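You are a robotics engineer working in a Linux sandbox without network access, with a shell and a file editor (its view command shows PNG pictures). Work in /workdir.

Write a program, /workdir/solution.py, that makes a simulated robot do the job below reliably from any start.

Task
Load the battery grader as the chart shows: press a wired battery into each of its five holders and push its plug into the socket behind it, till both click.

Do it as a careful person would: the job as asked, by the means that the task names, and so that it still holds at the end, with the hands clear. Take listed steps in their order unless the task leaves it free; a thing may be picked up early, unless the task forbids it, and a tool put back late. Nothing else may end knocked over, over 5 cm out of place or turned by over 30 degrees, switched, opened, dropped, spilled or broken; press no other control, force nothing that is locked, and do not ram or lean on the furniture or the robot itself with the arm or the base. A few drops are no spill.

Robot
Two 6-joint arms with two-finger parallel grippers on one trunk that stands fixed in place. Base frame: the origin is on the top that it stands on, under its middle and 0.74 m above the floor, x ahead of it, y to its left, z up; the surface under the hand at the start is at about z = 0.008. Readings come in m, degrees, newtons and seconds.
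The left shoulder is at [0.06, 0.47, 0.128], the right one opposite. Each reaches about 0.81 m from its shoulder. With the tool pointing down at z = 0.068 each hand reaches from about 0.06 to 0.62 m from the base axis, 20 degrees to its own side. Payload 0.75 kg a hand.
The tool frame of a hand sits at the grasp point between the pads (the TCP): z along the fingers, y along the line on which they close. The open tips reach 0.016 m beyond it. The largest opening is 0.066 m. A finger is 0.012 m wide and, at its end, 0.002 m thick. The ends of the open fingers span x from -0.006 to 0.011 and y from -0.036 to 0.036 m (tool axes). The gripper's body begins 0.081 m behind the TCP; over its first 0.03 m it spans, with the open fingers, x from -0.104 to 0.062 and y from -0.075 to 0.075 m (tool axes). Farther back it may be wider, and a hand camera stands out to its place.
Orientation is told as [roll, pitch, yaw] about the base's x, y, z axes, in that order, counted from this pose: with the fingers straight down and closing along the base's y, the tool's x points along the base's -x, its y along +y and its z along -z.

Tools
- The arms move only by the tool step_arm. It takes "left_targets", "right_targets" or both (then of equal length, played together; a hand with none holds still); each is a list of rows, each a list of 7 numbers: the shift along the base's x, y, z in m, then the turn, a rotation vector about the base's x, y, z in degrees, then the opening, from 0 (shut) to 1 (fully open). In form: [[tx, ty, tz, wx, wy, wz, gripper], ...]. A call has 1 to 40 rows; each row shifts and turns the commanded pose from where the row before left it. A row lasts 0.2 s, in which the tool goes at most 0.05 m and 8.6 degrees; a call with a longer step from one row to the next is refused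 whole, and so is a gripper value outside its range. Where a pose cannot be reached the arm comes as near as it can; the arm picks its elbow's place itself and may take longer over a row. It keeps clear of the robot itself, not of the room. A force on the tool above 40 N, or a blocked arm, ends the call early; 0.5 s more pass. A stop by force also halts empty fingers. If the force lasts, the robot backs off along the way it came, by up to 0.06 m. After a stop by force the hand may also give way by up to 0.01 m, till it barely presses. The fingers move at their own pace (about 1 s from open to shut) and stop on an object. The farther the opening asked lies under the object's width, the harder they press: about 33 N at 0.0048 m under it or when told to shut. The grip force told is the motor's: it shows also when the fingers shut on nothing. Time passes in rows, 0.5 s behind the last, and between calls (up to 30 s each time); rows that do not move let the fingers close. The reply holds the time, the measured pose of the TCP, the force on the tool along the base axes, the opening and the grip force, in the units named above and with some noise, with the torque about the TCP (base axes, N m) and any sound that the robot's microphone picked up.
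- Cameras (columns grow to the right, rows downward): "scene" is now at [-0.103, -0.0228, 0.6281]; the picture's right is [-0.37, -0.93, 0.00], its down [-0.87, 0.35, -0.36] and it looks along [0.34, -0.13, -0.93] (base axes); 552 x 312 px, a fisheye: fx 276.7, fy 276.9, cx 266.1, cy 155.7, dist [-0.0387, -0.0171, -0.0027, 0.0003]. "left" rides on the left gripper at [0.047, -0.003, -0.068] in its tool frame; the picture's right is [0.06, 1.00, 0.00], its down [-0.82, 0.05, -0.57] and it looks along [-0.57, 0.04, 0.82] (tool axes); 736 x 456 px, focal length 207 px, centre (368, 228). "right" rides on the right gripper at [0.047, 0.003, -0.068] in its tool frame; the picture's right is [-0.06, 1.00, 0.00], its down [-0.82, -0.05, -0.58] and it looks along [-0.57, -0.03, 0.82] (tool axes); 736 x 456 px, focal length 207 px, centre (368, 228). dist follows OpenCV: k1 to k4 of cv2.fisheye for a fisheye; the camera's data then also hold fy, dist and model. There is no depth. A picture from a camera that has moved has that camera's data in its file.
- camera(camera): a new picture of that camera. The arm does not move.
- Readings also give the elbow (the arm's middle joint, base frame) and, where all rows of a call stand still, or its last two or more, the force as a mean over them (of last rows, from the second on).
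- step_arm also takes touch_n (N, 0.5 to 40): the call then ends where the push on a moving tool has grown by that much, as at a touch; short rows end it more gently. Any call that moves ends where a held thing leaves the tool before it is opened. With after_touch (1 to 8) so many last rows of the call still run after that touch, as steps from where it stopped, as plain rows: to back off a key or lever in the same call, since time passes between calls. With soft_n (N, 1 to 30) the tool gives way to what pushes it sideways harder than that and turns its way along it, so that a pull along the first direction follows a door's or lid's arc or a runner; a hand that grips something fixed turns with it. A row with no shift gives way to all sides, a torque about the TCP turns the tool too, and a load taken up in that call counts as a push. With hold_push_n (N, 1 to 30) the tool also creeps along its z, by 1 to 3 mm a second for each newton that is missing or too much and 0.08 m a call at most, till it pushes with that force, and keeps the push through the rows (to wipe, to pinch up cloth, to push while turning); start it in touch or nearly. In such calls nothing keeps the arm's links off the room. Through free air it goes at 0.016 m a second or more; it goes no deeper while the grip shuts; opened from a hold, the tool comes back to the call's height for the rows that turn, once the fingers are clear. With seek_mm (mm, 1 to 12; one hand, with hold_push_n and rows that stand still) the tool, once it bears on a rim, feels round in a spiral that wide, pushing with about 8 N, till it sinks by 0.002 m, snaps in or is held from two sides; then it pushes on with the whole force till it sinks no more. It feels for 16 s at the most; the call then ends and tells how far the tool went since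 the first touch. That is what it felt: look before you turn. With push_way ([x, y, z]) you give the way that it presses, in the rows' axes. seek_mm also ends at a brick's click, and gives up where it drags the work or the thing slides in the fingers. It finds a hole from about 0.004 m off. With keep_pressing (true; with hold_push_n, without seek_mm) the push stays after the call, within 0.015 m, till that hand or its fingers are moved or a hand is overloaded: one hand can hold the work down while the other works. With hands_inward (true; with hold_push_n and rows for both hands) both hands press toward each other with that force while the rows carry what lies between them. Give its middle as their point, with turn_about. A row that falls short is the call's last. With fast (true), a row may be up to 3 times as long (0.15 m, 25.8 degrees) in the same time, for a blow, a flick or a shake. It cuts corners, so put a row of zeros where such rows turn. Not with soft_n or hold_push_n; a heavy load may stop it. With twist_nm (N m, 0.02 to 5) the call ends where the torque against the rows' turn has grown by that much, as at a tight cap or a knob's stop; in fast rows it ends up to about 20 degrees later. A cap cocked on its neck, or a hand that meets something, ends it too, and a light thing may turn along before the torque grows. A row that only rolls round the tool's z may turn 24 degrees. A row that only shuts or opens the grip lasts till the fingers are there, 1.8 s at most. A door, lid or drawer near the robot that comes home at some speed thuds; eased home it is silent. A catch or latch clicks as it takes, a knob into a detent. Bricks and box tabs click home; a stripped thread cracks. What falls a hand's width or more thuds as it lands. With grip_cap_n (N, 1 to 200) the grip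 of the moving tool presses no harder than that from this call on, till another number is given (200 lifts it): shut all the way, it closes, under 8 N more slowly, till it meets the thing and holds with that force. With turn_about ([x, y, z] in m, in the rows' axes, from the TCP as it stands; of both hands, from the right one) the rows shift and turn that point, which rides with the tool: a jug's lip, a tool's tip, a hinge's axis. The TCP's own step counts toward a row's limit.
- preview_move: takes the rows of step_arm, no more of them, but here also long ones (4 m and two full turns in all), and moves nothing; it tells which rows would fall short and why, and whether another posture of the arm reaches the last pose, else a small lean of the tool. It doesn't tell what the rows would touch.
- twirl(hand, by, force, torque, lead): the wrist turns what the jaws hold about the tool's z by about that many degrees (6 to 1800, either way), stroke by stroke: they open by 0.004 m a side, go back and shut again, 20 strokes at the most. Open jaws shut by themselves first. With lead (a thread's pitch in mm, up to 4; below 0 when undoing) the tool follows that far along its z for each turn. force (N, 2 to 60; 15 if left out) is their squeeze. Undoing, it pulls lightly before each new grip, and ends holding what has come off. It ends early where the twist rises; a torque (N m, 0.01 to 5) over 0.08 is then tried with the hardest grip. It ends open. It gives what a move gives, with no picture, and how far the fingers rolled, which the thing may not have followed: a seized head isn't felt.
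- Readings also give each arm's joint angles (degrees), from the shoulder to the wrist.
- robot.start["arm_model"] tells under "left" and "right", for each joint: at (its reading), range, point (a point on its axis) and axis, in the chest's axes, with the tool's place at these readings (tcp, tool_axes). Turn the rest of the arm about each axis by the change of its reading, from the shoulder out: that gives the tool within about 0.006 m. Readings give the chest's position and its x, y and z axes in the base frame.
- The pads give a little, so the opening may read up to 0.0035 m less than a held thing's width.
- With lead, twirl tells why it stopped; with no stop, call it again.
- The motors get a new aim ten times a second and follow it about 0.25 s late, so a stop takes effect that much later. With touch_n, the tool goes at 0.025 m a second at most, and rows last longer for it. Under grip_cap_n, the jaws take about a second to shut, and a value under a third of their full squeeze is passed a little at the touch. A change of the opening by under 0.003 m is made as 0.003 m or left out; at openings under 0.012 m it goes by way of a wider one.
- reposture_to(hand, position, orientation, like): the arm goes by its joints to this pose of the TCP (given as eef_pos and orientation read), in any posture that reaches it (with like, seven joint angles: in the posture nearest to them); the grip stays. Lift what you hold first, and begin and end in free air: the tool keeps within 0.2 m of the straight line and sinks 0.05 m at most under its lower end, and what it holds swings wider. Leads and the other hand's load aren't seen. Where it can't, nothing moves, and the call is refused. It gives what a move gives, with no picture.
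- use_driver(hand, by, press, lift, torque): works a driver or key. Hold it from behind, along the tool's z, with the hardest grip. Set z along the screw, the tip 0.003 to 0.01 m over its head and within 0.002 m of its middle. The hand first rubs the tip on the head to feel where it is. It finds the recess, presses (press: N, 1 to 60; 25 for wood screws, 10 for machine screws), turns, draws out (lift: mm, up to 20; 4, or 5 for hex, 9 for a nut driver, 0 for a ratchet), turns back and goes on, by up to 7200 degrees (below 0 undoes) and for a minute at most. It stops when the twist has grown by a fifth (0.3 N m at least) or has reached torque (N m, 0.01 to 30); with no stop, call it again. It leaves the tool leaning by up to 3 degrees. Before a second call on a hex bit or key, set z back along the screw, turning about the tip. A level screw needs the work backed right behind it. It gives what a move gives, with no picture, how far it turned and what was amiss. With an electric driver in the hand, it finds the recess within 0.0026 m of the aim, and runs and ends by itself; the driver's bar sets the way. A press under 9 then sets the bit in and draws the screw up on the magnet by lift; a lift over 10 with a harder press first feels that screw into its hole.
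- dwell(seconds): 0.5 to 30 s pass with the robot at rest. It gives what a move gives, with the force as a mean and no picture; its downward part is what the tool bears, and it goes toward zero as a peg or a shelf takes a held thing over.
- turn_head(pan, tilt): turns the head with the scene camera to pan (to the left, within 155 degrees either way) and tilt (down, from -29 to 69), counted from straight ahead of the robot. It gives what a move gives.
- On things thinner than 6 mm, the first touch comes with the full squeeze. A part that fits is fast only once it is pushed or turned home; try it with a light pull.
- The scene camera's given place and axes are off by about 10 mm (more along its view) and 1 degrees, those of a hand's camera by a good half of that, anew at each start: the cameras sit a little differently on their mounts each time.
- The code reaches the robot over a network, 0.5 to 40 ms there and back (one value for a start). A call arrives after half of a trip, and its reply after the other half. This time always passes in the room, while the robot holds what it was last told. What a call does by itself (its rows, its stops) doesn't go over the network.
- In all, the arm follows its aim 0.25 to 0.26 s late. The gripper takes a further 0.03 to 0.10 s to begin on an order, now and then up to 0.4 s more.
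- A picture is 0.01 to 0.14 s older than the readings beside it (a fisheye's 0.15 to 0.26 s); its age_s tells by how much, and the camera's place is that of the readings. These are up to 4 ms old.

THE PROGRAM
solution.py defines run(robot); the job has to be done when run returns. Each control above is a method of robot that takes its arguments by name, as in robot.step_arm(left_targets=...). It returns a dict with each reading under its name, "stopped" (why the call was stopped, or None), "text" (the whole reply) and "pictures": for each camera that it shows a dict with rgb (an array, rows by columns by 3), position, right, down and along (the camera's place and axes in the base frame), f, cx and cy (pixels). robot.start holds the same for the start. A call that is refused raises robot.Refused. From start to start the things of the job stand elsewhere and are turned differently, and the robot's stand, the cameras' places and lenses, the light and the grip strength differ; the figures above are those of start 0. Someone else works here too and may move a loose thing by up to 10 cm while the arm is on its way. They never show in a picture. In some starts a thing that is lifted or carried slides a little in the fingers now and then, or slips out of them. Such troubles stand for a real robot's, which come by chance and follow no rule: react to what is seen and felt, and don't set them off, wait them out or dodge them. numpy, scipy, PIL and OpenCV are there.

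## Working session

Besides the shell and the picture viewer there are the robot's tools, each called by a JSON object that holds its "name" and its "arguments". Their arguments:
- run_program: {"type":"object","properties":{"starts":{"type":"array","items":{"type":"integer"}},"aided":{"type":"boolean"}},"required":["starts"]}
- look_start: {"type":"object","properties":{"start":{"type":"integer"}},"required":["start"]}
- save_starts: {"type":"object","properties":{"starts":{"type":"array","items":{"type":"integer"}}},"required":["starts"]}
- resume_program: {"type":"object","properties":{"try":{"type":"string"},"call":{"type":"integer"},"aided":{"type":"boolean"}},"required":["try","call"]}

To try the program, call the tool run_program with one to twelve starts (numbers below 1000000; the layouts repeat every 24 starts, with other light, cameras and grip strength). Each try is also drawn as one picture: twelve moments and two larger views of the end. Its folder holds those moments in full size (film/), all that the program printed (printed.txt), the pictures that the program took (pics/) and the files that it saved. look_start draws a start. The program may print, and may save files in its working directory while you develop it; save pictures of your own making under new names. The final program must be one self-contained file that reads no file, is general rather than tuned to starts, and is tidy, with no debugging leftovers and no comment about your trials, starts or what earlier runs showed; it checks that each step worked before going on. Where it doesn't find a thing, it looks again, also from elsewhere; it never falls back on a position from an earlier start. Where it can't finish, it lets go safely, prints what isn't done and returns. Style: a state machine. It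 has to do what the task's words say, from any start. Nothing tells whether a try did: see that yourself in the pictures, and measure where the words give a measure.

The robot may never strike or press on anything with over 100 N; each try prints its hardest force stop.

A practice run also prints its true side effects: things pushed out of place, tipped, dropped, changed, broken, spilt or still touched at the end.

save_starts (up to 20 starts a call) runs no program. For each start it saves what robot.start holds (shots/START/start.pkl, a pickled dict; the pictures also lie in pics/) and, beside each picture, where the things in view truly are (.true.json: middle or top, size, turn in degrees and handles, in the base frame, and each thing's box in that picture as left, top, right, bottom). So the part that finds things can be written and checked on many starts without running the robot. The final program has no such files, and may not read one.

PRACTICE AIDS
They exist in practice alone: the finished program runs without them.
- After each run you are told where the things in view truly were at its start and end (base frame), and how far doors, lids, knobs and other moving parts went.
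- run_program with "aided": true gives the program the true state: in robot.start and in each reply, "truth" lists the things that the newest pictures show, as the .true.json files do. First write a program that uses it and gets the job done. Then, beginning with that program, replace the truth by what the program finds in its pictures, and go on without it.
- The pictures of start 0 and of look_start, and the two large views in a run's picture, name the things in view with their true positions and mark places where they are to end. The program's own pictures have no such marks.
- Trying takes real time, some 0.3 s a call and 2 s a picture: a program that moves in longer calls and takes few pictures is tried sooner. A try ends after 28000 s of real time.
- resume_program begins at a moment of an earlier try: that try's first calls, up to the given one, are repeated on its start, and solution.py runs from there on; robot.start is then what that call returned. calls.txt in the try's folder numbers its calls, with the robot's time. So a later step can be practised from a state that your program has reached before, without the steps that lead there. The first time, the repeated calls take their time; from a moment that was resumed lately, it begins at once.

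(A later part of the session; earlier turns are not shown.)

{"name": "run_program", "arguments": {"starts": [12,13,2,21,14]}}

```text
start 12: the program ran to its end; ended at 944 s after 984 calls; force stops 1, the hardest at 48 N; side effects: none; picture: runs/042_start12/film.png
truly, at the start (base frame, m): red battery lead middle [0.242, 0.383, 0.003]; wired battery middle [0.15, 0.343, 0.009], turned -70.0 degrees; white lead plug middle [0.319, 0.404, 0.004], turned -70.0 degrees; red battery lead middle [0.366, 0.315, 0.003]; wired battery middle [0.267, 0.325, 0.009], turned -90.0 degrees; white lead plug middle [0.446, 0.324, 0.004], turned -90.0 degrees; red battery lead middle [0.417, 0.21, 0.003]; wired battery middle [0.318, 0.196, 0.009], turned -86.0 degrees; white lead plug middle [0.497, 0.207, 0.004], turned -86.0 degrees; red battery lead middle [0.286, -0.234, 0.004]; wired battery middle [0.274, -0.222, 0.01], turned 45.0 degrees; white lead plug middle [0.356, -0.257, 0.004], turned -63.0 degrees; red battery lead middle [0.294, -0.392, 0.003]; wired battery middle [0.205, -0.438, 0.009], turned -68.0 degrees; white lead plug middle [0.371, -0.371, 0.004], turned -68.0 degrees; loading chart middle [0.66, -0.034, 0.133], turned -90.0 degrees
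truly, at the end (base frame, m): red battery lead middle [0.402, 0.118, 0.02]; wired battery middle [0.33, 0.102, 0.022], turned -90.0 degrees; white lead plug middle [0.45, 0.102, 0.034], turned -89.0 degrees; red battery lead middle [0.403, 0.019, 0.02]; wired battery middle [0.33, 0.036, 0.021], turned -90.0 degrees; white lead plug middle [0.45, 0.036, 0.034], turned -89.0 degrees; red battery lead middle [0.401, -0.013, 0.023]; wired battery middle [0.331, -0.03, 0.021], turned -90.0 degrees; red battery lead middle [0.396, -0.119, 0.038]; wired battery middle [0.33, -0.162, 0.021], turned -90.0 degrees; white lead plug middle [0.426, -0.071, 0.022], turned 6.0 degrees; red battery lead middle [0.418, -0.08, 0.026]; wired battery middle [0.329, -0.096, 0.021], turned -90.0 degrees; white lead plug middle [0.463, -0.089, 0.076], turned -115.0 degrees
SETBACK 321 4 FETCH: the battery is caught
SETBACK 403 4 FIND_PLUG: the plug is out of reach
SETBACK 491 4 FIND_PLUG: the plug is not in sight
SETBACK 652 3 PICK_PLUG: the way to the plug is blocked
SETBACK 666 3 PICK_PLUG: the way to the plug is blocked
SETBACK 827 4 FIND_PLUG: the plug is out of reach
SETBACK 917 4 PICK_PLUG: the way to the plug is blocked
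SETBACK 931 3 PICK_PLUG: the way to the plug is blocked
SETBACK 945 3 PICK_PLUG: the way to the plug is blocked
SETBACK 966 4 FIND_PLUG: the plug is out of reach
SETBACK 980 3 PICK_PLUG: the way to the plug is blocked
seated [0, 1, 2, 3, 4] plugged {0, 1, 2}

start 13: the program ran to its end; ended at 943 s after 1000 calls; force stops 0; side effects: none; picture: runs/042_start13/film.png
truly, at the start (base frame, m): red battery lead middle [0.325, 0.328, 0.003]; wired battery middle [0.227, 0.312, 0.009], turned -85.0 degrees; white lead plug middle [0.405, 0.328, 0.004], turned -85.0 degrees; red battery lead middle [0.262, 0.194, 0.004]; wired battery middle [0.258, 0.171, 0.009], turned 101.0 degrees; white lead plug middle [0.3, 0.233, 0.005], turned -83.0 degrees; red battery lead middle [0.246, 0.161, 0.021]; wired battery middle [0.185, 0.209, 0.009], turned -148.0 degrees; white lead plug middle [0.308, 0.154, 0.005], turned -113.0 degrees; red battery lead middle [0.251, -0.311, 0.003]; wired battery middle [0.153, -0.287, 0.009], turned -99.0 degrees; white lead plug middle [0.331, -0.314, 0.004], turned -99.0 degrees; red battery lead middle [0.302, -0.426, 0.003]; wired battery middle [0.213, -0.472, 0.009], turned -67.0 degrees; white lead plug middle [0.379, -0.403, 0.004], turned -67.0 degrees; loading chart middle [0.604, -0.106, 0.133], turned -90.0 degrees
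truly, at the end (base frame, m): red battery lead middle [0.353, -0.064, 0.021]; wired battery middle [0.281, -0.08, 0.022], turned -90.0 degrees; white lead plug middle [0.4, -0.08, 0.034], turned -90.0 degrees; red battery lead middle [0.283, 0.023, 0.034]; wired battery middle [0.281, 0.052, 0.021], turned -90.0 degrees; white lead plug middle [0.265, 0.001, 0.025], turned 86.0 degrees; red battery lead middle [0.351, -0.011, 0.052]; wired battery middle [0.28, -0.014, 0.021], turned -90.0 degrees; white lead plug middle [0.41, -0.001, 0.067], turned -98.0 degrees; red battery lead middle [0.351, -0.164, 0.022]; wired battery middle [0.28, -0.146, 0.022], turned -90.0 degrees; white lead plug middle [0.4, -0.146, 0.034], turned -90.0 degrees; red battery lead middle [0.352, -0.195, 0.02]; wired battery middle [0.279, -0.212, 0.021], turned -90.0 degrees; white lead plug middle [0.4, -0.212, 0.034], turned -90.0 degrees
SETBACK 270 1 FETCH: the plug is not in sight
SETBACK 345 0 FETCH: the plug is not in sight
SETBACK 394 0 FETCH: the plug is not in sight
SETBACK 524 0 PICK_PLUG: the plug is no longer where it was
SETBACK 566 0 PICK_PLUG: the plug is no longer where it was
SETBACK 587 1 PICK_PLUG: the plug is no longer where it was
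SETBACK 602 1 PICK_PLUG: the plug is no longer where it was
SETBACK 871 0 FIND_PLUG: the plug is out of reach
SETBACK 900 0 FIND_PLUG: the plug is out of reach
SETBACK 915 1 PICK_PLUG: the plug is no longer where it was
SETBACK 939 1 CARRY_PLUG: the plug is not seen between the fingers
SETBACK 984 0 PICK_PLUG: the plug is no longer where it was
SETBACK 997 1 FIND_PLUG: there is no room for the fingers at the plug
seated [0, 1, 2, 3, 4] plugged {2, 3, 4}

start 2: the program ran to its end; ended at 622 s after 601 calls; force stops 0; side effects: none; picture: runs/042_start2/film.png
truly, at the start (base frame, m): red battery lead middle [0.308, 0.378, 0.003]; wired battery middle [0.208, 0.382, 0.009], turned -96.0 degrees; white lead plug middle [0.387, 0.362, 0.004], turned -96.0 degrees; red battery lead middle [0.3, 0.28, 0.003]; wired battery middle [0.207, 0.317, 0.009], turned -106.0 degrees; white lead plug middle [0.379, 0.267, 0.004], turned -106.0 degrees; red battery lead middle [0.369, 0.23, 0.003]; wired battery middle [0.27, 0.245, 0.009], turned -103.0 degrees; white lead plug middle [0.445, 0.203, 0.004], turned -103.0 degrees; red battery lead middle [0.284, -0.257, 0.006]; wired battery middle [0.229, -0.251, 0.009], turned -8.0 degrees; white lead plug middle [0.348, -0.302, 0.004], turned -80.0 degrees; red battery lead middle [0.435, -0.415, 0.003]; wired battery middle [0.336, -0.43, 0.009], turned -86.0 degrees; white lead plug middle [0.515, -0.419, 0.004], turned -86.0 degrees; loading chart middle [0.669, -0.025, 0.133], turned -89.0 degrees
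truly, at the end (base frame, m): red battery lead middle [0.402, 0.118, 0.021]; wired battery middle [0.331, 0.102, 0.021], turned -90.0 degrees; white lead plug middle [0.45, 0.102, 0.034], turned -89.0 degrees; red battery lead middle [0.404, 0.02, 0.021]; wired battery middle [0.329, 0.036, 0.021], turned -90.0 degrees; white lead plug middle [0.45, 0.036, 0.034], turned -90.0 degrees; red battery lead middle [0.402, -0.012, 0.022]; wired battery middle [0.331, -0.03, 0.022], turned -90.0 degrees; red battery lead middle [0.392, -0.172, 0.027]; wired battery middle [0.33, -0.162, 0.021], turned -90.0 degrees; red battery lead middle [0.404, -0.08, 0.021]; wired battery middle [0.33, -0.096, 0.021], turned -90.0 degrees
seated [0, 1, 2, 3, 4] plugged {0, 1, 2, 3, 4}

start 21: the program ran to its end; ended at 830 s after 822 calls; force stops 0; side effects: none; picture: runs/042_start21/film.png
truly, at the start (base frame, m): wired battery middle [-0.055, 0.268, 0.009], turned -74.0 degrees; wired battery middle [0.02, 0.347, 0.009], turned -107.0 degrees; white lead plug middle [0.192, 0.296, 0.004], turned -107.0 degrees; wired battery middle [-0.016, 0.163, 0.009], turned -72.0 degrees; red battery lead middle [0.068, -0.219, 0.003]; wired battery middle [-0.02, -0.171, 0.009], turned -114.0 degrees; white lead plug middle [0.145, -0.243, 0.004], turned -114.0 degrees; red battery lead middle [0.126, -0.265, 0.003]; wired battery middle [0.027, -0.26, 0.009], turned -88.0 degrees; white lead plug middle [0.206, -0.255, 0.004], turned -88.0 degrees; loading chart middle [0.453, -0.012, 0.133], turned -90.0 degrees
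truly, at the end (base frame, m): red battery lead middle [0.221, 0.103, 0.051]; wired battery middle [0.131, 0.102, 0.022], turned -90.0 degrees; white lead plug middle [0.271, 0.115, 0.069], turned 90.0 degrees; wired battery middle [0.131, 0.036, 0.021], turned -90.0 degrees; wired battery middle [0.131, -0.03, 0.021], turned -90.0 degrees; red battery lead middle [0.202, -0.114, 0.022]; wired battery middle [0.131, -0.096, 0.021], turned -90.0 degrees; white lead plug middle [0.25, -0.096, 0.034], turned -91.0 degrees; red battery lead middle [0.202, -0.178, 0.021]; wired battery middle [0.131, -0.162, 0.021], turned -90.0 degrees; white lead plug middle [0.25, -0.162, 0.034], turned -90.0 degrees; lanyard box middle [0.5, 0.71, 0.038], turned -92.0 degrees; name badge box middle [0.5, 0.785, 0.03], turned -88.0 degrees
SETBACK 394 0 FIND_PLUG: the plug is out of reach
SETBACK 425 0 CARRY_PLUG: the way to the socket is blocked
SETBACK 758 0 FIND_PLUG: the plug is not in sight
SETBACK 797 0 FIND_PLUG: the plug is not in sight
SETBACK 820 0 PICK_PLUG: the plug is no longer where it was
seated [0, 1, 2, 3, 4] plugged {1, 2, 3, 4}

start 14: the program ran to its end; ended at 975 s after 979 calls; force stops 3, the hardest at 66 N; side effects: none; picture: runs/042_start14/film.png
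truly, at the start (base frame, m): red battery lead middle [0.306, 0.42, 0.003]; wired battery middle [0.229, 0.389, 0.009], turned -75.0 degrees; white lead plug middle [0.36, 0.391, 0.004], turned -119.0 degrees; red battery lead middle [0.206, 0.241, 0.003]; wired battery middle [0.108, 0.261, 0.009], turned -96.0 degrees; white lead plug middle [0.286, 0.242, 0.005], turned -97.0 degrees; red battery lead middle [0.304, 0.235, 0.005]; wired battery middle [0.229, 0.239, 0.011], turned -102.0 degrees; white lead plug middle [0.36, 0.237, 0.004], turned -69.0 degrees; red battery lead middle [0.301, -0.339, 0.003]; wired battery middle [0.215, -0.288, 0.009], turned -115.0 degrees; white lead plug middle [0.377, -0.365, 0.004], turned -115.0 degrees; red battery lead middle [0.291, -0.452, 0.003]; wired battery middle [0.204, -0.503, 0.009], turned -65.0 degrees; white lead plug middle [0.366, -0.426, 0.004], turned -65.0 degrees; loading chart middle [0.601, -0.125, 0.133], turned -90.0 degrees
truly, at the end (base frame, m): red battery lead middle [0.364, 0.067, 0.032]; wired battery middle [0.28, 0.052, 0.021], turned -90.0 degrees; white lead plug middle [0.416, 0.05, 0.071], turned -99.0 degrees; red battery lead middle [0.352, -0.097, 0.02]; wired battery middle [0.28, -0.08, 0.021], turned -90.0 degrees; white lead plug middle [0.4, -0.08, 0.034], turned -90.0 degrees; red battery lead middle [0.351, 0.005, 0.013]; wired battery middle [0.281, -0.014, 0.021], turned -90.0 degrees; white lead plug middle [0.395, 0.041, 0.015], turned -23.0 degrees; red battery lead middle [0.352, -0.164, 0.022]; wired battery middle [0.281, -0.146, 0.021], turned -90.0 degrees; white lead plug middle [0.4, -0.146, 0.034], turned -90.0 degrees; red battery lead middle [0.353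, -0.196, 0.021]; wired battery middle [0.279, -0.212, 0.022], turned -90.0 degrees; white lead plug middle [0.4, -0.212, 0.034], turned -90.0 degrees
SETBACK 400 0 PICK_PLUG: the plug is no longer where it was
SETBACK 427 0 PICK_PLUG: the plug is no longer where it was
SETBACK 447 1 PICK_PLUG: the plug is no longer where it was
SETBACK 488 1 PICK_PLUG: the fingers missed the plug
SETBACK 572 4 TOUCH_PANEL: the plug is not seen between the fingers
SETBACK 789 0 PICK_PLUG: the fingers missed the plug
SETBACK 811 0 PICK_PLUG: the fingers missed the plug
SETBACK 844 1 FIND_PLUG: there is no room for the fingers at the plug
SETBACK 877 1 PICK_PLUG: the way to the plug is blocked
SETBACK 938 0 PUSH_PLUG: the plug is not seen between the fingers
SETBACK 975 1 PICK_PLUG: the way to the plug is blocked
seated [0, 1, 2, 3, 4] plugged {2, 3, 4}
```

```bash
cd /workdir; ls; ls src dev; wc -l src/*.py; cat src/a_head.py src/c_arm.py
```

```text
__pycache__
dev
dump.py
pics
runs
shots
solution.py
src
start0
dev:
base.py
drv.py
dshow.py
e1.py
e10.py
e11.py
e12.py
e2.py
e3.py
e4.py
e5.py
e6.py
e7.py
e8.py
e9.py
emb.py
ends.py
fit0.py
fit1.py
fit2.py
fit3.py
geo.py
lib.py
mk.sh
mont.py
mv.py
odd.py
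p1.py
p2.py
res.py
sim_settle.py
t1.py
t2.py
t3.py
t4.py
t5.py
t6.py
t7.py
t8.py
t9.py
v1.py
v2.py
v3.py
v4.py
x_common.py
x_dev.py

src:
a_head.py
b_vision.py
b_wlead.py
b_xplug.py
c_arm.py
e_job.py
  136 src/a_head.py
  287 src/b_vision.py
   64 src/b_wlead.py
  114 src/b_xplug.py
  406 src/c_arm.py
  599 src/e_job.py
 1606 total
"""Load the battery grader: a battery into each holder, its plug into the socket behind.

Lengths are in metres and angles in radians unless a name says otherwise. "World" is the
grader's frame: its origin lies on the bench under the middle holder, x points to the sockets.
"""
import re
from collections import Counter
from enum import Enum
from itertools import product

import cv2
import numpy as np
from scipy import ndimage
from scipy.spatial.transform import Rotation

DEG = np.pi / 180
MM = 0.001
AHEAD, DOWN = np.array([1.0, 0, 0]), np.array([0, 0, -1.0])
GRID = np.indices((5, 5, 5)).reshape(3, -1).T - 2.0

# The grader.
CHANNEL_Y = 0.066 * np.arange(2, -3, -1)
GRADER_X, GRADER_HALF_Y = (-0.057, 0.205), 0.179
PLATE_Z = 0.008
HOLDER_HALF = (0.0378, 0.0138)
HOLDER_Z = 0.011
PANEL_X = 0.1247
SOCKET_Z = 0.0335
TOP_Z = 0.059
MARK_HALF = (0.01365, 0.0101)
HOLE_HALF = (0.0048, 0.0029)

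# A wired battery. The x axes of battery and plug point away from the battery's free end.
CELL_HALF = 0.0325
CELL_R = 0.009
LEAD_LENGTH = (0.132, 0.156)
PLUG_BODY = np.array([(0, -6, -4), (17, 6, 4)]) * MM
PLUG_NOSE = np.array([(17, -4.3, -2.4), (24, 4.3, 2.4)]) * MM
NOSE_TIP = PLUG_NOSE[1] * (1, 0, 0)
ROOT_Z = 0.5 * MM

# The fingers, in the tool frame: the middle of their end edges, and their largest opening.
TIP = np.array([0.0035, 0.0, 0.016])
FULL_OPENING = 0.066


# ---------------------------------------------------------------------------- geometry

def rot(vector):
    """Rotation matrix of a rotation vector."""
    return cv2.Rodrigues(np.asarray(vector, float))[0]


def rotvec(matrix):
    return Rotation.from_matrix(matrix[:3, :3]).as_rotvec()


def pose(turn=None, place=(0, 0, 0)):
    out = np.eye(4)
    if turn is not None:
        out[:3, :3] = turn
    out[:3, 3] = place
    return out


def inv(frame):
    return pose(frame[:3, :3].T, -frame[:3, :3].T @ frame[:3, 3])


def apply(frame, points):
    return np.asarray(points, float) @ frame[:3, :3].T + frame[:3, 3]


def shifted(frame, x=0.0, y=0.0, z=0.0):
    return pose(frame[:3, :3], frame[:3, 3] + (x, y, z))


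def nudged(frame, step):
    """The frame turned about its origin by step[:3] and shifted by step[3:], in outer axes."""
    return pose(rot(step[:3]) @ frame[:3, :3], frame[:3, 3] + step[3:])


def between(start, end):
    """The step that nudges start into end."""
    return np.r_[rotvec(end[:3, :3] @ start[:3, :3].T), end[:3, 3] - start[:3, 3]]


def flat_pose(place, yaw):
    return pose(rot((0, 0, yaw)), place)


def pointing(place, way):
    """The pose at place whose x axis runs along way, and whose y axis is level."""
    side = unit(np.cross((0, 0, 1), way))
    return pose(np.stack([unit(way), side, np.cross(unit(way), side)], axis=1), place)


def heading(frame):
    return np.arctan2(frame[1, 0], frame[0, 0])


def wrap(angle):
    return (angle + np.pi) % (2 * np.pi) - np.pi


def unit(vectors):
    return vectors / np.maximum(np.linalg.norm(vectors, axis=-1, keepdims=True), 1e-12)


def tip_pose(place, yaw=0.0, tilt=0.0, roll=0.0):
    """Tool pose with the fingertips at place, facing along yaw, the fingers tilted forward."""
    turn = rot((0, 0, yaw)) @ rot((roll, 0, 0)) @ rot((0, -tilt, 0)) @ np.diag([-1.0, 1.0, -1.0])
    return pose(turn, np.asarray(place, float) - turn @ TIP)


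def distance(a, b):
    """How far apart two poses are, seen from above."""
    return np.linalg.norm(a[:2, 3] - b[:2, 3])


def seat_pose(channel):
    """The pose of a battery that is home."""
    return flat_pose((0, CHANNEL_Y[channel], HOLDER_Z + CELL_R), 0)


def socket_pose(channel):
    """The pose of a plug that is home."""
    return flat_pose((PANEL_X - PLUG_BODY[1, 0], CHANNEL_Y[channel], SOCKET_Z), 0)


def ground(points, margin=0.0):
    """The height of the bench or of the loaded grader under world points, its parts grown by a margin."""
    x, y = points[..., 0], np.abs(points[..., 1])
    grader = (x > GRADER_X[0] - margin) & (x < GRADER_X[1] + margin) & (y < GRADER_HALF_Y + margin)
    holder = (np.abs(x) < HOLDER_HALF[0] + margin) & (np.abs(y[..., None] - CHANNEL_Y).min(axis=-1) < HOLDER_HALF[1] + margin)
    return grader * np.select([x > PANEL_X - margin, holder], [TOP_Z, HOLDER_Z + 2 * CELL_R], PLATE_Z)

# ---------------------------------------------------------------------------- arms

STIFFNESS = np.array([85.0, 240.0, 125.0, 65.0, 115.0, 30.0])  # of the joints, in N m per radian
BLOCKED_N = 16


def sounds_in(reply):
    return re.findall(r"heard: (.*)", reply.get("text", ""))


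class Chain:
    """The kinematics of an arm, in the base frame."""

    def __init__(self, model, chest):
        self.used = [i for i, (low, high) in enumerate(model["range"]) if high > low]
        self.axes = unit(np.array(model["axis"])[self.used]) @ chest[:3, :3].T
        self.points = apply(chest, np.array(model["point"])[self.used])
        self.zero = np.array(model["at"])[self.used] * DEG
        self.limits = np.array(model["range"])[self.used] * DEG
        turn = Rotation.from_matrix(np.array(model["tool_axes"]).T).as_matrix()
        self.tool = chest @ pose(turn, model["tcp"])
        self.shoulder = self.points[1]
        self.wrist = apply(inv(self.tool), self.points[4])
        self.length = np.linalg.norm(np.diff(self.points[[1, 2, 4]], axis=0), axis=1).sum()

    def forward(self, joints, point=None):
        """The tool's pose, and how each joint nudges it (or a point of it)."""
        frame, axes, points = np.eye(4), [], []
        for axis, place, angle in zip(self.axes, self.points, joints - self.zero):
            axes.append(frame[:3, :3] @ axis)
            points.append(apply(frame, place))
            turn = rot(axis * angle)
            frame = frame @ pose(turn, place - turn @ place)
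        frame = frame @ self.tool
        point = frame[:3, 3] if point is None else apply(frame, point)
        return frame, np.hstack([axes, np.cross(axes, point - np.array(points))]).T

    def inverse(self, target, joints):
        """The joint angles for a tool pose in the posture of `joints`, or None."""
        for _ in range(30):
            frame, jacobian = self.forward(joints)
            miss = between(frame, target)
            if np.abs(miss).max() < 2e-5:
                return joints
            step = np.linalg.solve(jacobian.T @ jacobian + 1e-6 * np.eye(6), jacobian.T @ miss)
            joints = joints + step / max(1, np.abs(step).max() / 0.4)
        return None

    def solve(self, target):
        """The joint angles for a tool pose in the arm's usual posture, or None."""
        if self.stretch(target) > 1:
            return None
        joints = self.zero.copy()
        was, goal = (apply(frame, self.wrist) - self.points[0] for frame in (self.tool, target))
        joints[0] += wrap(np.arctan2(goal[1], goal[0]) - np.arctan2(was[1], was[0])) * self.axes[0][2]
        frame, jacobian = self.forward(joints)
        was, goal = frame[:, 1], target[:, 1]
        joints[5] += (np.arctan2(goal[1], goal[0]) - np.arctan2(was[1], was[0])) * np.sign(jacobian[2, 5])
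        joints = self.inverse(target, wrap(joints))
        return None if joints is None else wrap(joints)

    def stretch(self, frame):
        """How much of the arm's length the tool pose takes."""
        return np.linalg.norm(apply(frame, self.wrist) - self.shoulder) / self.length

    def allows(self, joints, margin=3 * DEG):
        return bool(np.all((joints > self.limits[:, 0] + margin) & (joints < self.limits[:, 1] - margin)))


class Slack:
    """How far each joint rests behind its aim: its sag, plus or minus its friction. A Kalman filter."""

    def __init__(self):
        self.state = np.c_[np.zeros(6), (0.28, 0.6, 0.42, 0.2, 0.12, 0.15)] * DEG
        self.doubt = np.tile(np.diag(np.square((1.0 * DEG, 0.1 * DEG))), (6, 1, 1))

    def lead(self, way):
        return self.state[:, 0] + way * self.state[:, 1]

    def rest(self, joints, aims):
        """Where the joints come to rest for each of these aims, for a few likely frictions."""
        friction = self.state[:, 1] + np.array([-0.07, 0, 0.07])[:, None, None] * DEG
        return np.clip(joints, aims - self.state[:, 0] - friction, aims - self.state[:, 0] + friction)

    def learn(self, lag, moved, travel):
        """Take in the lag after a move in free air; `travel` is the largest turn of a joint."""
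        self.doubt += np.diag(np.square((0.02 * DEG + 0.05 * travel, 0.01 * DEG + 0.002 * min(travel, 0.4))))
        for joint, (sag, friction) in enumerate(self.state):
            stuck = abs(moved[joint]) < 0.025 * DEG
            slope = np.array([1, np.sign(lag[joint] - sag if stuck else moved[joint])])
            surprise = lag[joint] + stuck * slope[1] * 0.1 * DEG - slope @ (sag, friction)
            if stuck and surprise * slope[1] < 0:
                continue
            spread = self.doubt[joint] @ slope
            gain = spread / (slope @ spread + (0.12 * DEG) ** 2)
            self.state[joint] += gain * surprise
            self.doubt[joint] -= np.outer(gain, spread)
        self.state[:, 1] = np.clip(self.state[:, 1], 0.08 * DEG, 1.3 * DEG)


class Hand:
    """An arm with its gripper and camera, moved and read in the world frame.

    The readings are off by the joints' zero errors and by the camera's mount. These and the
    robot's place are estimated from every picture of the grader, by a Kalman filter.
    """

    def __init__(self, robot, side):
        self.robot, self.side, self.reply = robot, side, robot.start
        start = robot.start
        chest = pose(Rotation.from_matrix(np.array(start["chest axes"]).T).as_matrix(), start["chest position"])
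        self.chain = Chain(start["arm_model"][side], chest)
        self.command, self.opening = self.reading(), FULL_OPENING
        self.mount = inv(self.reading()) @ View(start["pictures"][side]).told
        self.stand = np.eye(4)
        self.zeros = np.zeros(6)
        self.trim = np.eye(4)
        self.doubt = np.diag(np.square(np.r_[np.array([0.5, 0.5, 0.6, 2.5, 2.5, 3.0]) * DEG,
                                             3 * DEG, 0.03, 0.03, 1 * MM, [0.5 * DEG] * 3]))
        self.slack = Slack()
        self.sounds = []
        self.misses = []

    # Readings.

    def value(self, name):
        return self.reply[f"{self.side}_{name}"]

    def reading(self):
        turn = Rotation.from_euler("xyz", self.value("orientation"), degrees=True).as_matrix()
        return pose(turn @ np.diag([-1.0, 1.0, -1.0]), self.value("eef_pos"))

    def joints(self):
        """The joint angles, to the finer steps of the tool's reading."""
        coarse = np.array(self.value("joint angles"))[self.chain.used] * DEG
        frame, jacobian = self.chain.forward(coarse)
        weights = np.array([1 / (0.1 * DEG)] * 3 + [1 / (0.15 * MM)] * 3)
        rows = np.vstack([jacobian * weights[:, None], np.eye(6) / (0.1 * DEG)])
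        miss = np.r_[between(frame, self.reading()) * weights, np.zeros(6)]
        return coarse + np.linalg.lstsq(rows, miss, rcond=None)[0]

    def force(self):
        return self.stand[:3, :3] @ self.value("force")

    def tool(self):
        """Where the tool truly is."""
        return self.stand @ self.chain.forward(self.joints() + self.zeros)[0] @ self.trim

    def tip(self):
        return apply(self.tool(), TIP)

    def joints_for(self, target):
        """The joint readings at which the tool truly is at target, or None."""
        joints = self.chain.solve(inv(self.stand) @ target @ inv(self.trim))
        if joints is None or not self.chain.allows(joints - self.zeros):
            return None
        return joints - self.zeros

    def stretch(self, target):
        return self.chain.stretch(inv(self.stand) @ target @ inv(self.trim))

    # Pictures.

    def look(self):
        reply = self.robot.camera(camera=self.side)
        self.sounds += sounds_in(reply)
        view = View(reply["pictures"][self.side])
        view.camera = self.tool() @ self.mount
        view.cover = finger_cover(view, self.mount, self.value("width"))
        return view

    def look_from(self, target):
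        """A picture from a world pose, or from as near as the arm's length allows; None if it can't go."""
        toward = apply(self.stand, self.chain.shoulder) - apply(target, self.chain.wrist)
        excess = max(self.stretch(target) - 0.95, 0) * self.chain.length
        target = shifted(target, *(1.2 * excess * unit(toward * (1, 1, 0))))
        if not (self.reaches(target) and self.move(target)):
            return None
        view = self.look()
        self.find_grader(view)
        return view

    def find_mount(self, view):
        """Find the camera's place on the hand from the open fingers. True if that worked."""
        outline = finger_outline(self.value("width"))
        spread = [0.5 * DEG] * 3 + [0.008] * 3
        shifts = 0.007 * (np.indices((3, 3, 3)).reshape(3, -1).T - 1)
        fits = [Fit(view, outline, self.mount, pose(None, shift), spread, (16, 8, 4, 2, 2), TIP)
                for shift in shifts]
        best = max(fits, key=lambda fit: fit.count)
        if best.count >= 46:
            self.mount = inv(best.pose) @ self.mount
        return best.count >= 46

    def find_grader(self, view, guess=None, reaches=(6, 3, 2)):
        """Correct the hand's pose by the grader in a picture. True if it was seen well enough."""
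        camera = view.camera if guess is None else guess
        spread = np.r_[[1 * DEG] * 3, [3 * MM] * 3] * (1 if guess is None else 4)
        fit = Fit(view, grader_outline, camera, np.eye(4), spread, reaches, camera[:3, 3])
        self.last_fit = fit
        if fit.count < 25:
            return False
        view.camera = inv(fit.pose) @ camera
        self._learn(view.camera, np.linalg.inv(fit.information))
        return True

    def _learn(self, camera, noise):
        joints = self.joints()
        noise = noise + np.diag(np.square([0.25 * DEG] * 3 + [0.8 * MM] * 3))
        self.trim = np.eye(4)
        turn = self.stand[:3, :3]
        frame, jacobian = self.chain.forward(joints + self.zeros, self.mount[:3, 3])
        tool = self.stand @ frame
        expected = tool @ self.mount
        slopes = np.zeros((6, 13))
        slopes[:, :6] = np.vstack([turn @ jacobian[:3], turn @ jacobian[3:]])
        slopes[:, 6] = np.r_[0, 0, 1, np.cross((0, 0, 1), expected[:3, 3] - self.stand[:3, 3])]
        slopes[3:, 7:10] = np.eye(3)
        lever = expected[:3, 3] - apply(tool, TIP)
        slopes[:, 10:] = np.vstack([tool[:3, :3], np.cross(tool[:3, :3].T, lever).T])
        gain = self.doubt @ slopes.T @ np.linalg.inv(slopes @ self.doubt @ slopes.T + noise)
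        self.surprise = between(expected, camera)
        change = gain @ self.surprise
        self.doubt = self.doubt - gain @ slopes @ self.doubt
        self.zeros = self.zeros + change[:6]
        self.stand = nudged(self.stand, np.r_[0, 0, change[6:10]])
        self.mount = pose(rot(change[10:]), TIP - rot(change[10:]) @ TIP) @ self.mount
        self.trim = inv(self.tool()) @ camera @ inv(self.mount)

    # Moves.

    def grip_value(self):
        return float(np.clip(self.opening / FULL_OPENING, 0, 1))

    def rows(self, frames, pace):
        """Rows that take the commanded pose through frames, `pace` m a row at the most."""
        rows, last = [], self.command
        grip = self.grip_value()
        for frame in frames:
            step = between(last, frame)
            count = int(np.ceil(max(1, np.linalg.norm(step[3:]) / pace, np.linalg.norm(step[:3]) / (8.4 * DEG))))
            rows += [[*map(float, step[3:] / count), *map(float, step[:3] / count / DEG), grip]] * count
            last = frame
        return rows

    def send(self, frames, pace=0.048, **options):
        """Command the tool through base frames. False if it was stopped or fell short."""
        rows = self.rows(frames, pace)
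        for first in range(0, len(rows), 40):
            self.reply = self.robot.step_arm(**{f"{self.side}_targets": rows[first:first + 40]}, **options)
            self.sounds += sounds_in(self.reply)
            if self.reply["stopped"] or "out of reach" in self.reply["text"]:
                self.command = self.reading()
                return False
        self.command = frames[-1]
        return True

    def path(self, targets, pace):
        """Joint readings, a row apart, on straight lines through world poses; None if out of reach."""
        path, last = [], self.joints()
        for target in targets:
            joints = self.joints_for(target)
            if joints is None:
                return None
            frames = [self.chain.forward(last + t * (joints - last))[0] for t in np.linspace(0, 1, 5)]
            turn = max(np.linalg.norm(between(a, b)[:3]) for a, b in zip(frames, frames[1:]))
            start, shift = frames[0][:3, 3], frames[-1][:3, 3] - frames[0][:3, 3]
            count = int(max(np.linalg.norm(shift) / pace, 4 * turn / (7 * DEG))) + 1
            for t in np.arange(1, count + 1) / count:
                curved = last + t * (joints - last)
                straight = self.chain.inverse(pose(self.chain.forward(curved)[0][:3, :3], start + t * shift), curved)
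                path.append(curved if straight is None else straight)
            last = joints
        return path

    def reaches(self, *targets, stretch=0.97):
        """Whether the arm can go through these world poses."""
        path = self.path(targets, 0.1) if max(map(self.stretch, targets)) < stretch else None
        if path is None:
            return False
        keep = np.unique(np.linspace(len(path) - 1, 0, 36).round().astype(int))
        frames = [self.command] + [self.chain.forward(path[i])[0] for i in keep]
        steps = [between(a, b) for a, b in zip(frames, frames[1:])]
        rows = [[*map(float, step[3:]), *map(float, step[:3] / DEG), self.grip_value()] for step in steps]
        try:
            return "every row is in reach" in self.robot.preview_move(**{f"{self.side}_targets": rows})["text"]
        except self.robot.Refused:
            return False

    def follow(self, path, **options):
        """Take the joints along a path, leading each by its lag, and come to rest."""
        before = last = self.joints()
        frames, way = [], np.zeros(6)
        for joints in path:
            way = np.where(np.abs(joints - last) > 0.02 * DEG, np.sign(joints - last), way)
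            aim = joints + self.slack.lead(way)
            frames.append(self.chain.forward(aim)[0])
            last = joints
        if not self.send(frames + frames[-1:] * (1 if len(path) == 1 else 2), **options):
            return False
        return self._came_to_rest(aim, before, way if len(path) > 1 else None)

    def _came_to_rest(self, aim, before, way=None):
        """Learn from the lag that a move has left. False if something is in the hand's way."""
        if np.linalg.norm(self.force()) > BLOCKED_N:
            return False
        now = self.joints()
        self.slack.learn(aim - now, now - before if way is None else way, np.abs(now - before).max())
        return True

    def move(self, *targets, pace=0.04, **options):
        """Take the tool through world poses in free air. False if that didn't work."""
        path = self.path(targets, pace)
        return path is not None and self.follow(path, **options)

    def off_line(self, target, point, way):
        """How far a point of the tool is short of a world pose, and how it misses the line that leads there."""
        miss = apply(target, point) - apply(self.tool(), point)
        return miss @ way, miss - (miss @ way) * way

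    def stepped(self, command, step):
        return shifted(command, *(self.stand[:3, :3].T @ step))

    def approach(self, target, point, way, run_up):
        """Bring a point of the tool to a world pose along a straight line. False if that didn't work.

        The run-up takes up the joints' friction, and the small steps after it turn no joint back.
        """
        for _ in range(3):
            if not all(self.move(shifted(target, *(-back * way)), pace=0.015) for back in (run_up + 0.008, run_up)):
                return False
            for _ in range(12):
                short, aside = self.off_line(target, point, way)
                size = np.linalg.norm(aside)
                if short < 0.8 * MM:
                    break
                step = min(short, 2 * MM) * way + (size / 2 if size < 1.5 * MM else min(size, 2 * MM)) * unit(aside)
                if not self.send([self.stepped(self.command, step)] * 2):
                    return False
            if short < 2 * MM and size < 1.2 * MM:
                return True
        return short < 2 * MM and size < 2.5 * MM

    def press(self, target, point, way, forces, stay=False):
        """Push a point of the tool along `way` to a world pose, with one force after the other. True at a click.

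        The arm is far softer in some directions than in others. So it aims only a little ahead,
        and the force comes from leading each joint by the torque that it has to give.
        """
        command, aimed = self.command, self.off_line(target, point, way)[0]
        self.sounds.clear()
        for force in forces:
            short, aside = self.off_line(target, point, way)
            step = aimed - np.clip(short - 1.5 * MM, 0, max(aimed, 0))
            command, aimed = self.stepped(command, step * way + 0.4 * aside * (force @ way < 2)), aimed - step
            joints = self.joints()
            aim = self.chain.inverse(command, joints)
            torques = self.chain.forward(joints, point)[1][3:].T @ self.stand[:3, :3].T @ force
            if aim is None or not self.send([self.chain.forward(aim + torques / STIFFNESS)[0]] * 2):
                break
            TRAIL.append('%d:(%.1f %.1f %.1f|%.0f)'%(force@way,*((apply(self.tool(), point) - apply(target, point))/MM),-self.force()@way))
            if self.sounds:
                break
        if not stay:
            self.relax()
        return bool(self.sounds)

    def relax(self):
        """Stop pushing, and stay."""
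        self.send([self.chain.forward(self.joints() + self.slack.lead(0))[0]] * 2, 0.015)

    def creep(self, target, weights=(1, 1, 1)):
        """Bring the fingertips closer to those of a world pose by a pure shift, which jitters least."""
        before = self.joints()
        aim = self.chain.inverse(self.command, before)
        slopes = self.stand[:3, :3] @ self.chain.forward(before, TIP)[1].reshape(2, 3, 6)
        per_shift = np.linalg.inv(self.chain.forward(before)[1])[:, 3:]
        turn = between(self.tool(), target)[:3]
        miss = apply(target, TIP) - self.tip()
        shift = self.stand[:3, :3].T @ miss
        for size in (4 * MM, 1.5 * MM, 0.5 * MM, 0.15 * MM):
            shifts = shift + size * GRID
            moved = self.slack.rest(before, aim + shifts @ per_shift.T) - before
            cost = (np.sum(((moved @ slopes[1].T - miss) * weights) ** 2, axis=-1)
                    + np.sum((0.03 * (moved @ slopes[0].T - turn)) ** 2, axis=-1)).mean(axis=0)
            shift = shifts[np.argmin(cost)]
        return self.send([shifted(self.command, *shift)] * 2) and self._came_to_rest(aim + per_shift @ shift, before)

    def settle(self, target, tolerance=0.6 * MM, tries=6):
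        """Move to a world pose and correct until the fingertips are there. False if they aren't near."""
        miss = np.inf
        for _ in range(tries):
            if not (self.creep(target) if miss < 3 * MM else self.move(target, pace=0.015)):
                return False
            miss = np.linalg.norm(self.tip() - apply(target, TIP))
            self.misses.append(miss)
            if miss < tolerance:
                break
        return miss < 3 * tolerance

    def grip(self, opening, **options):
        self.opening = opening
        self.send([self.command], **options)
        return self.value("width")
```

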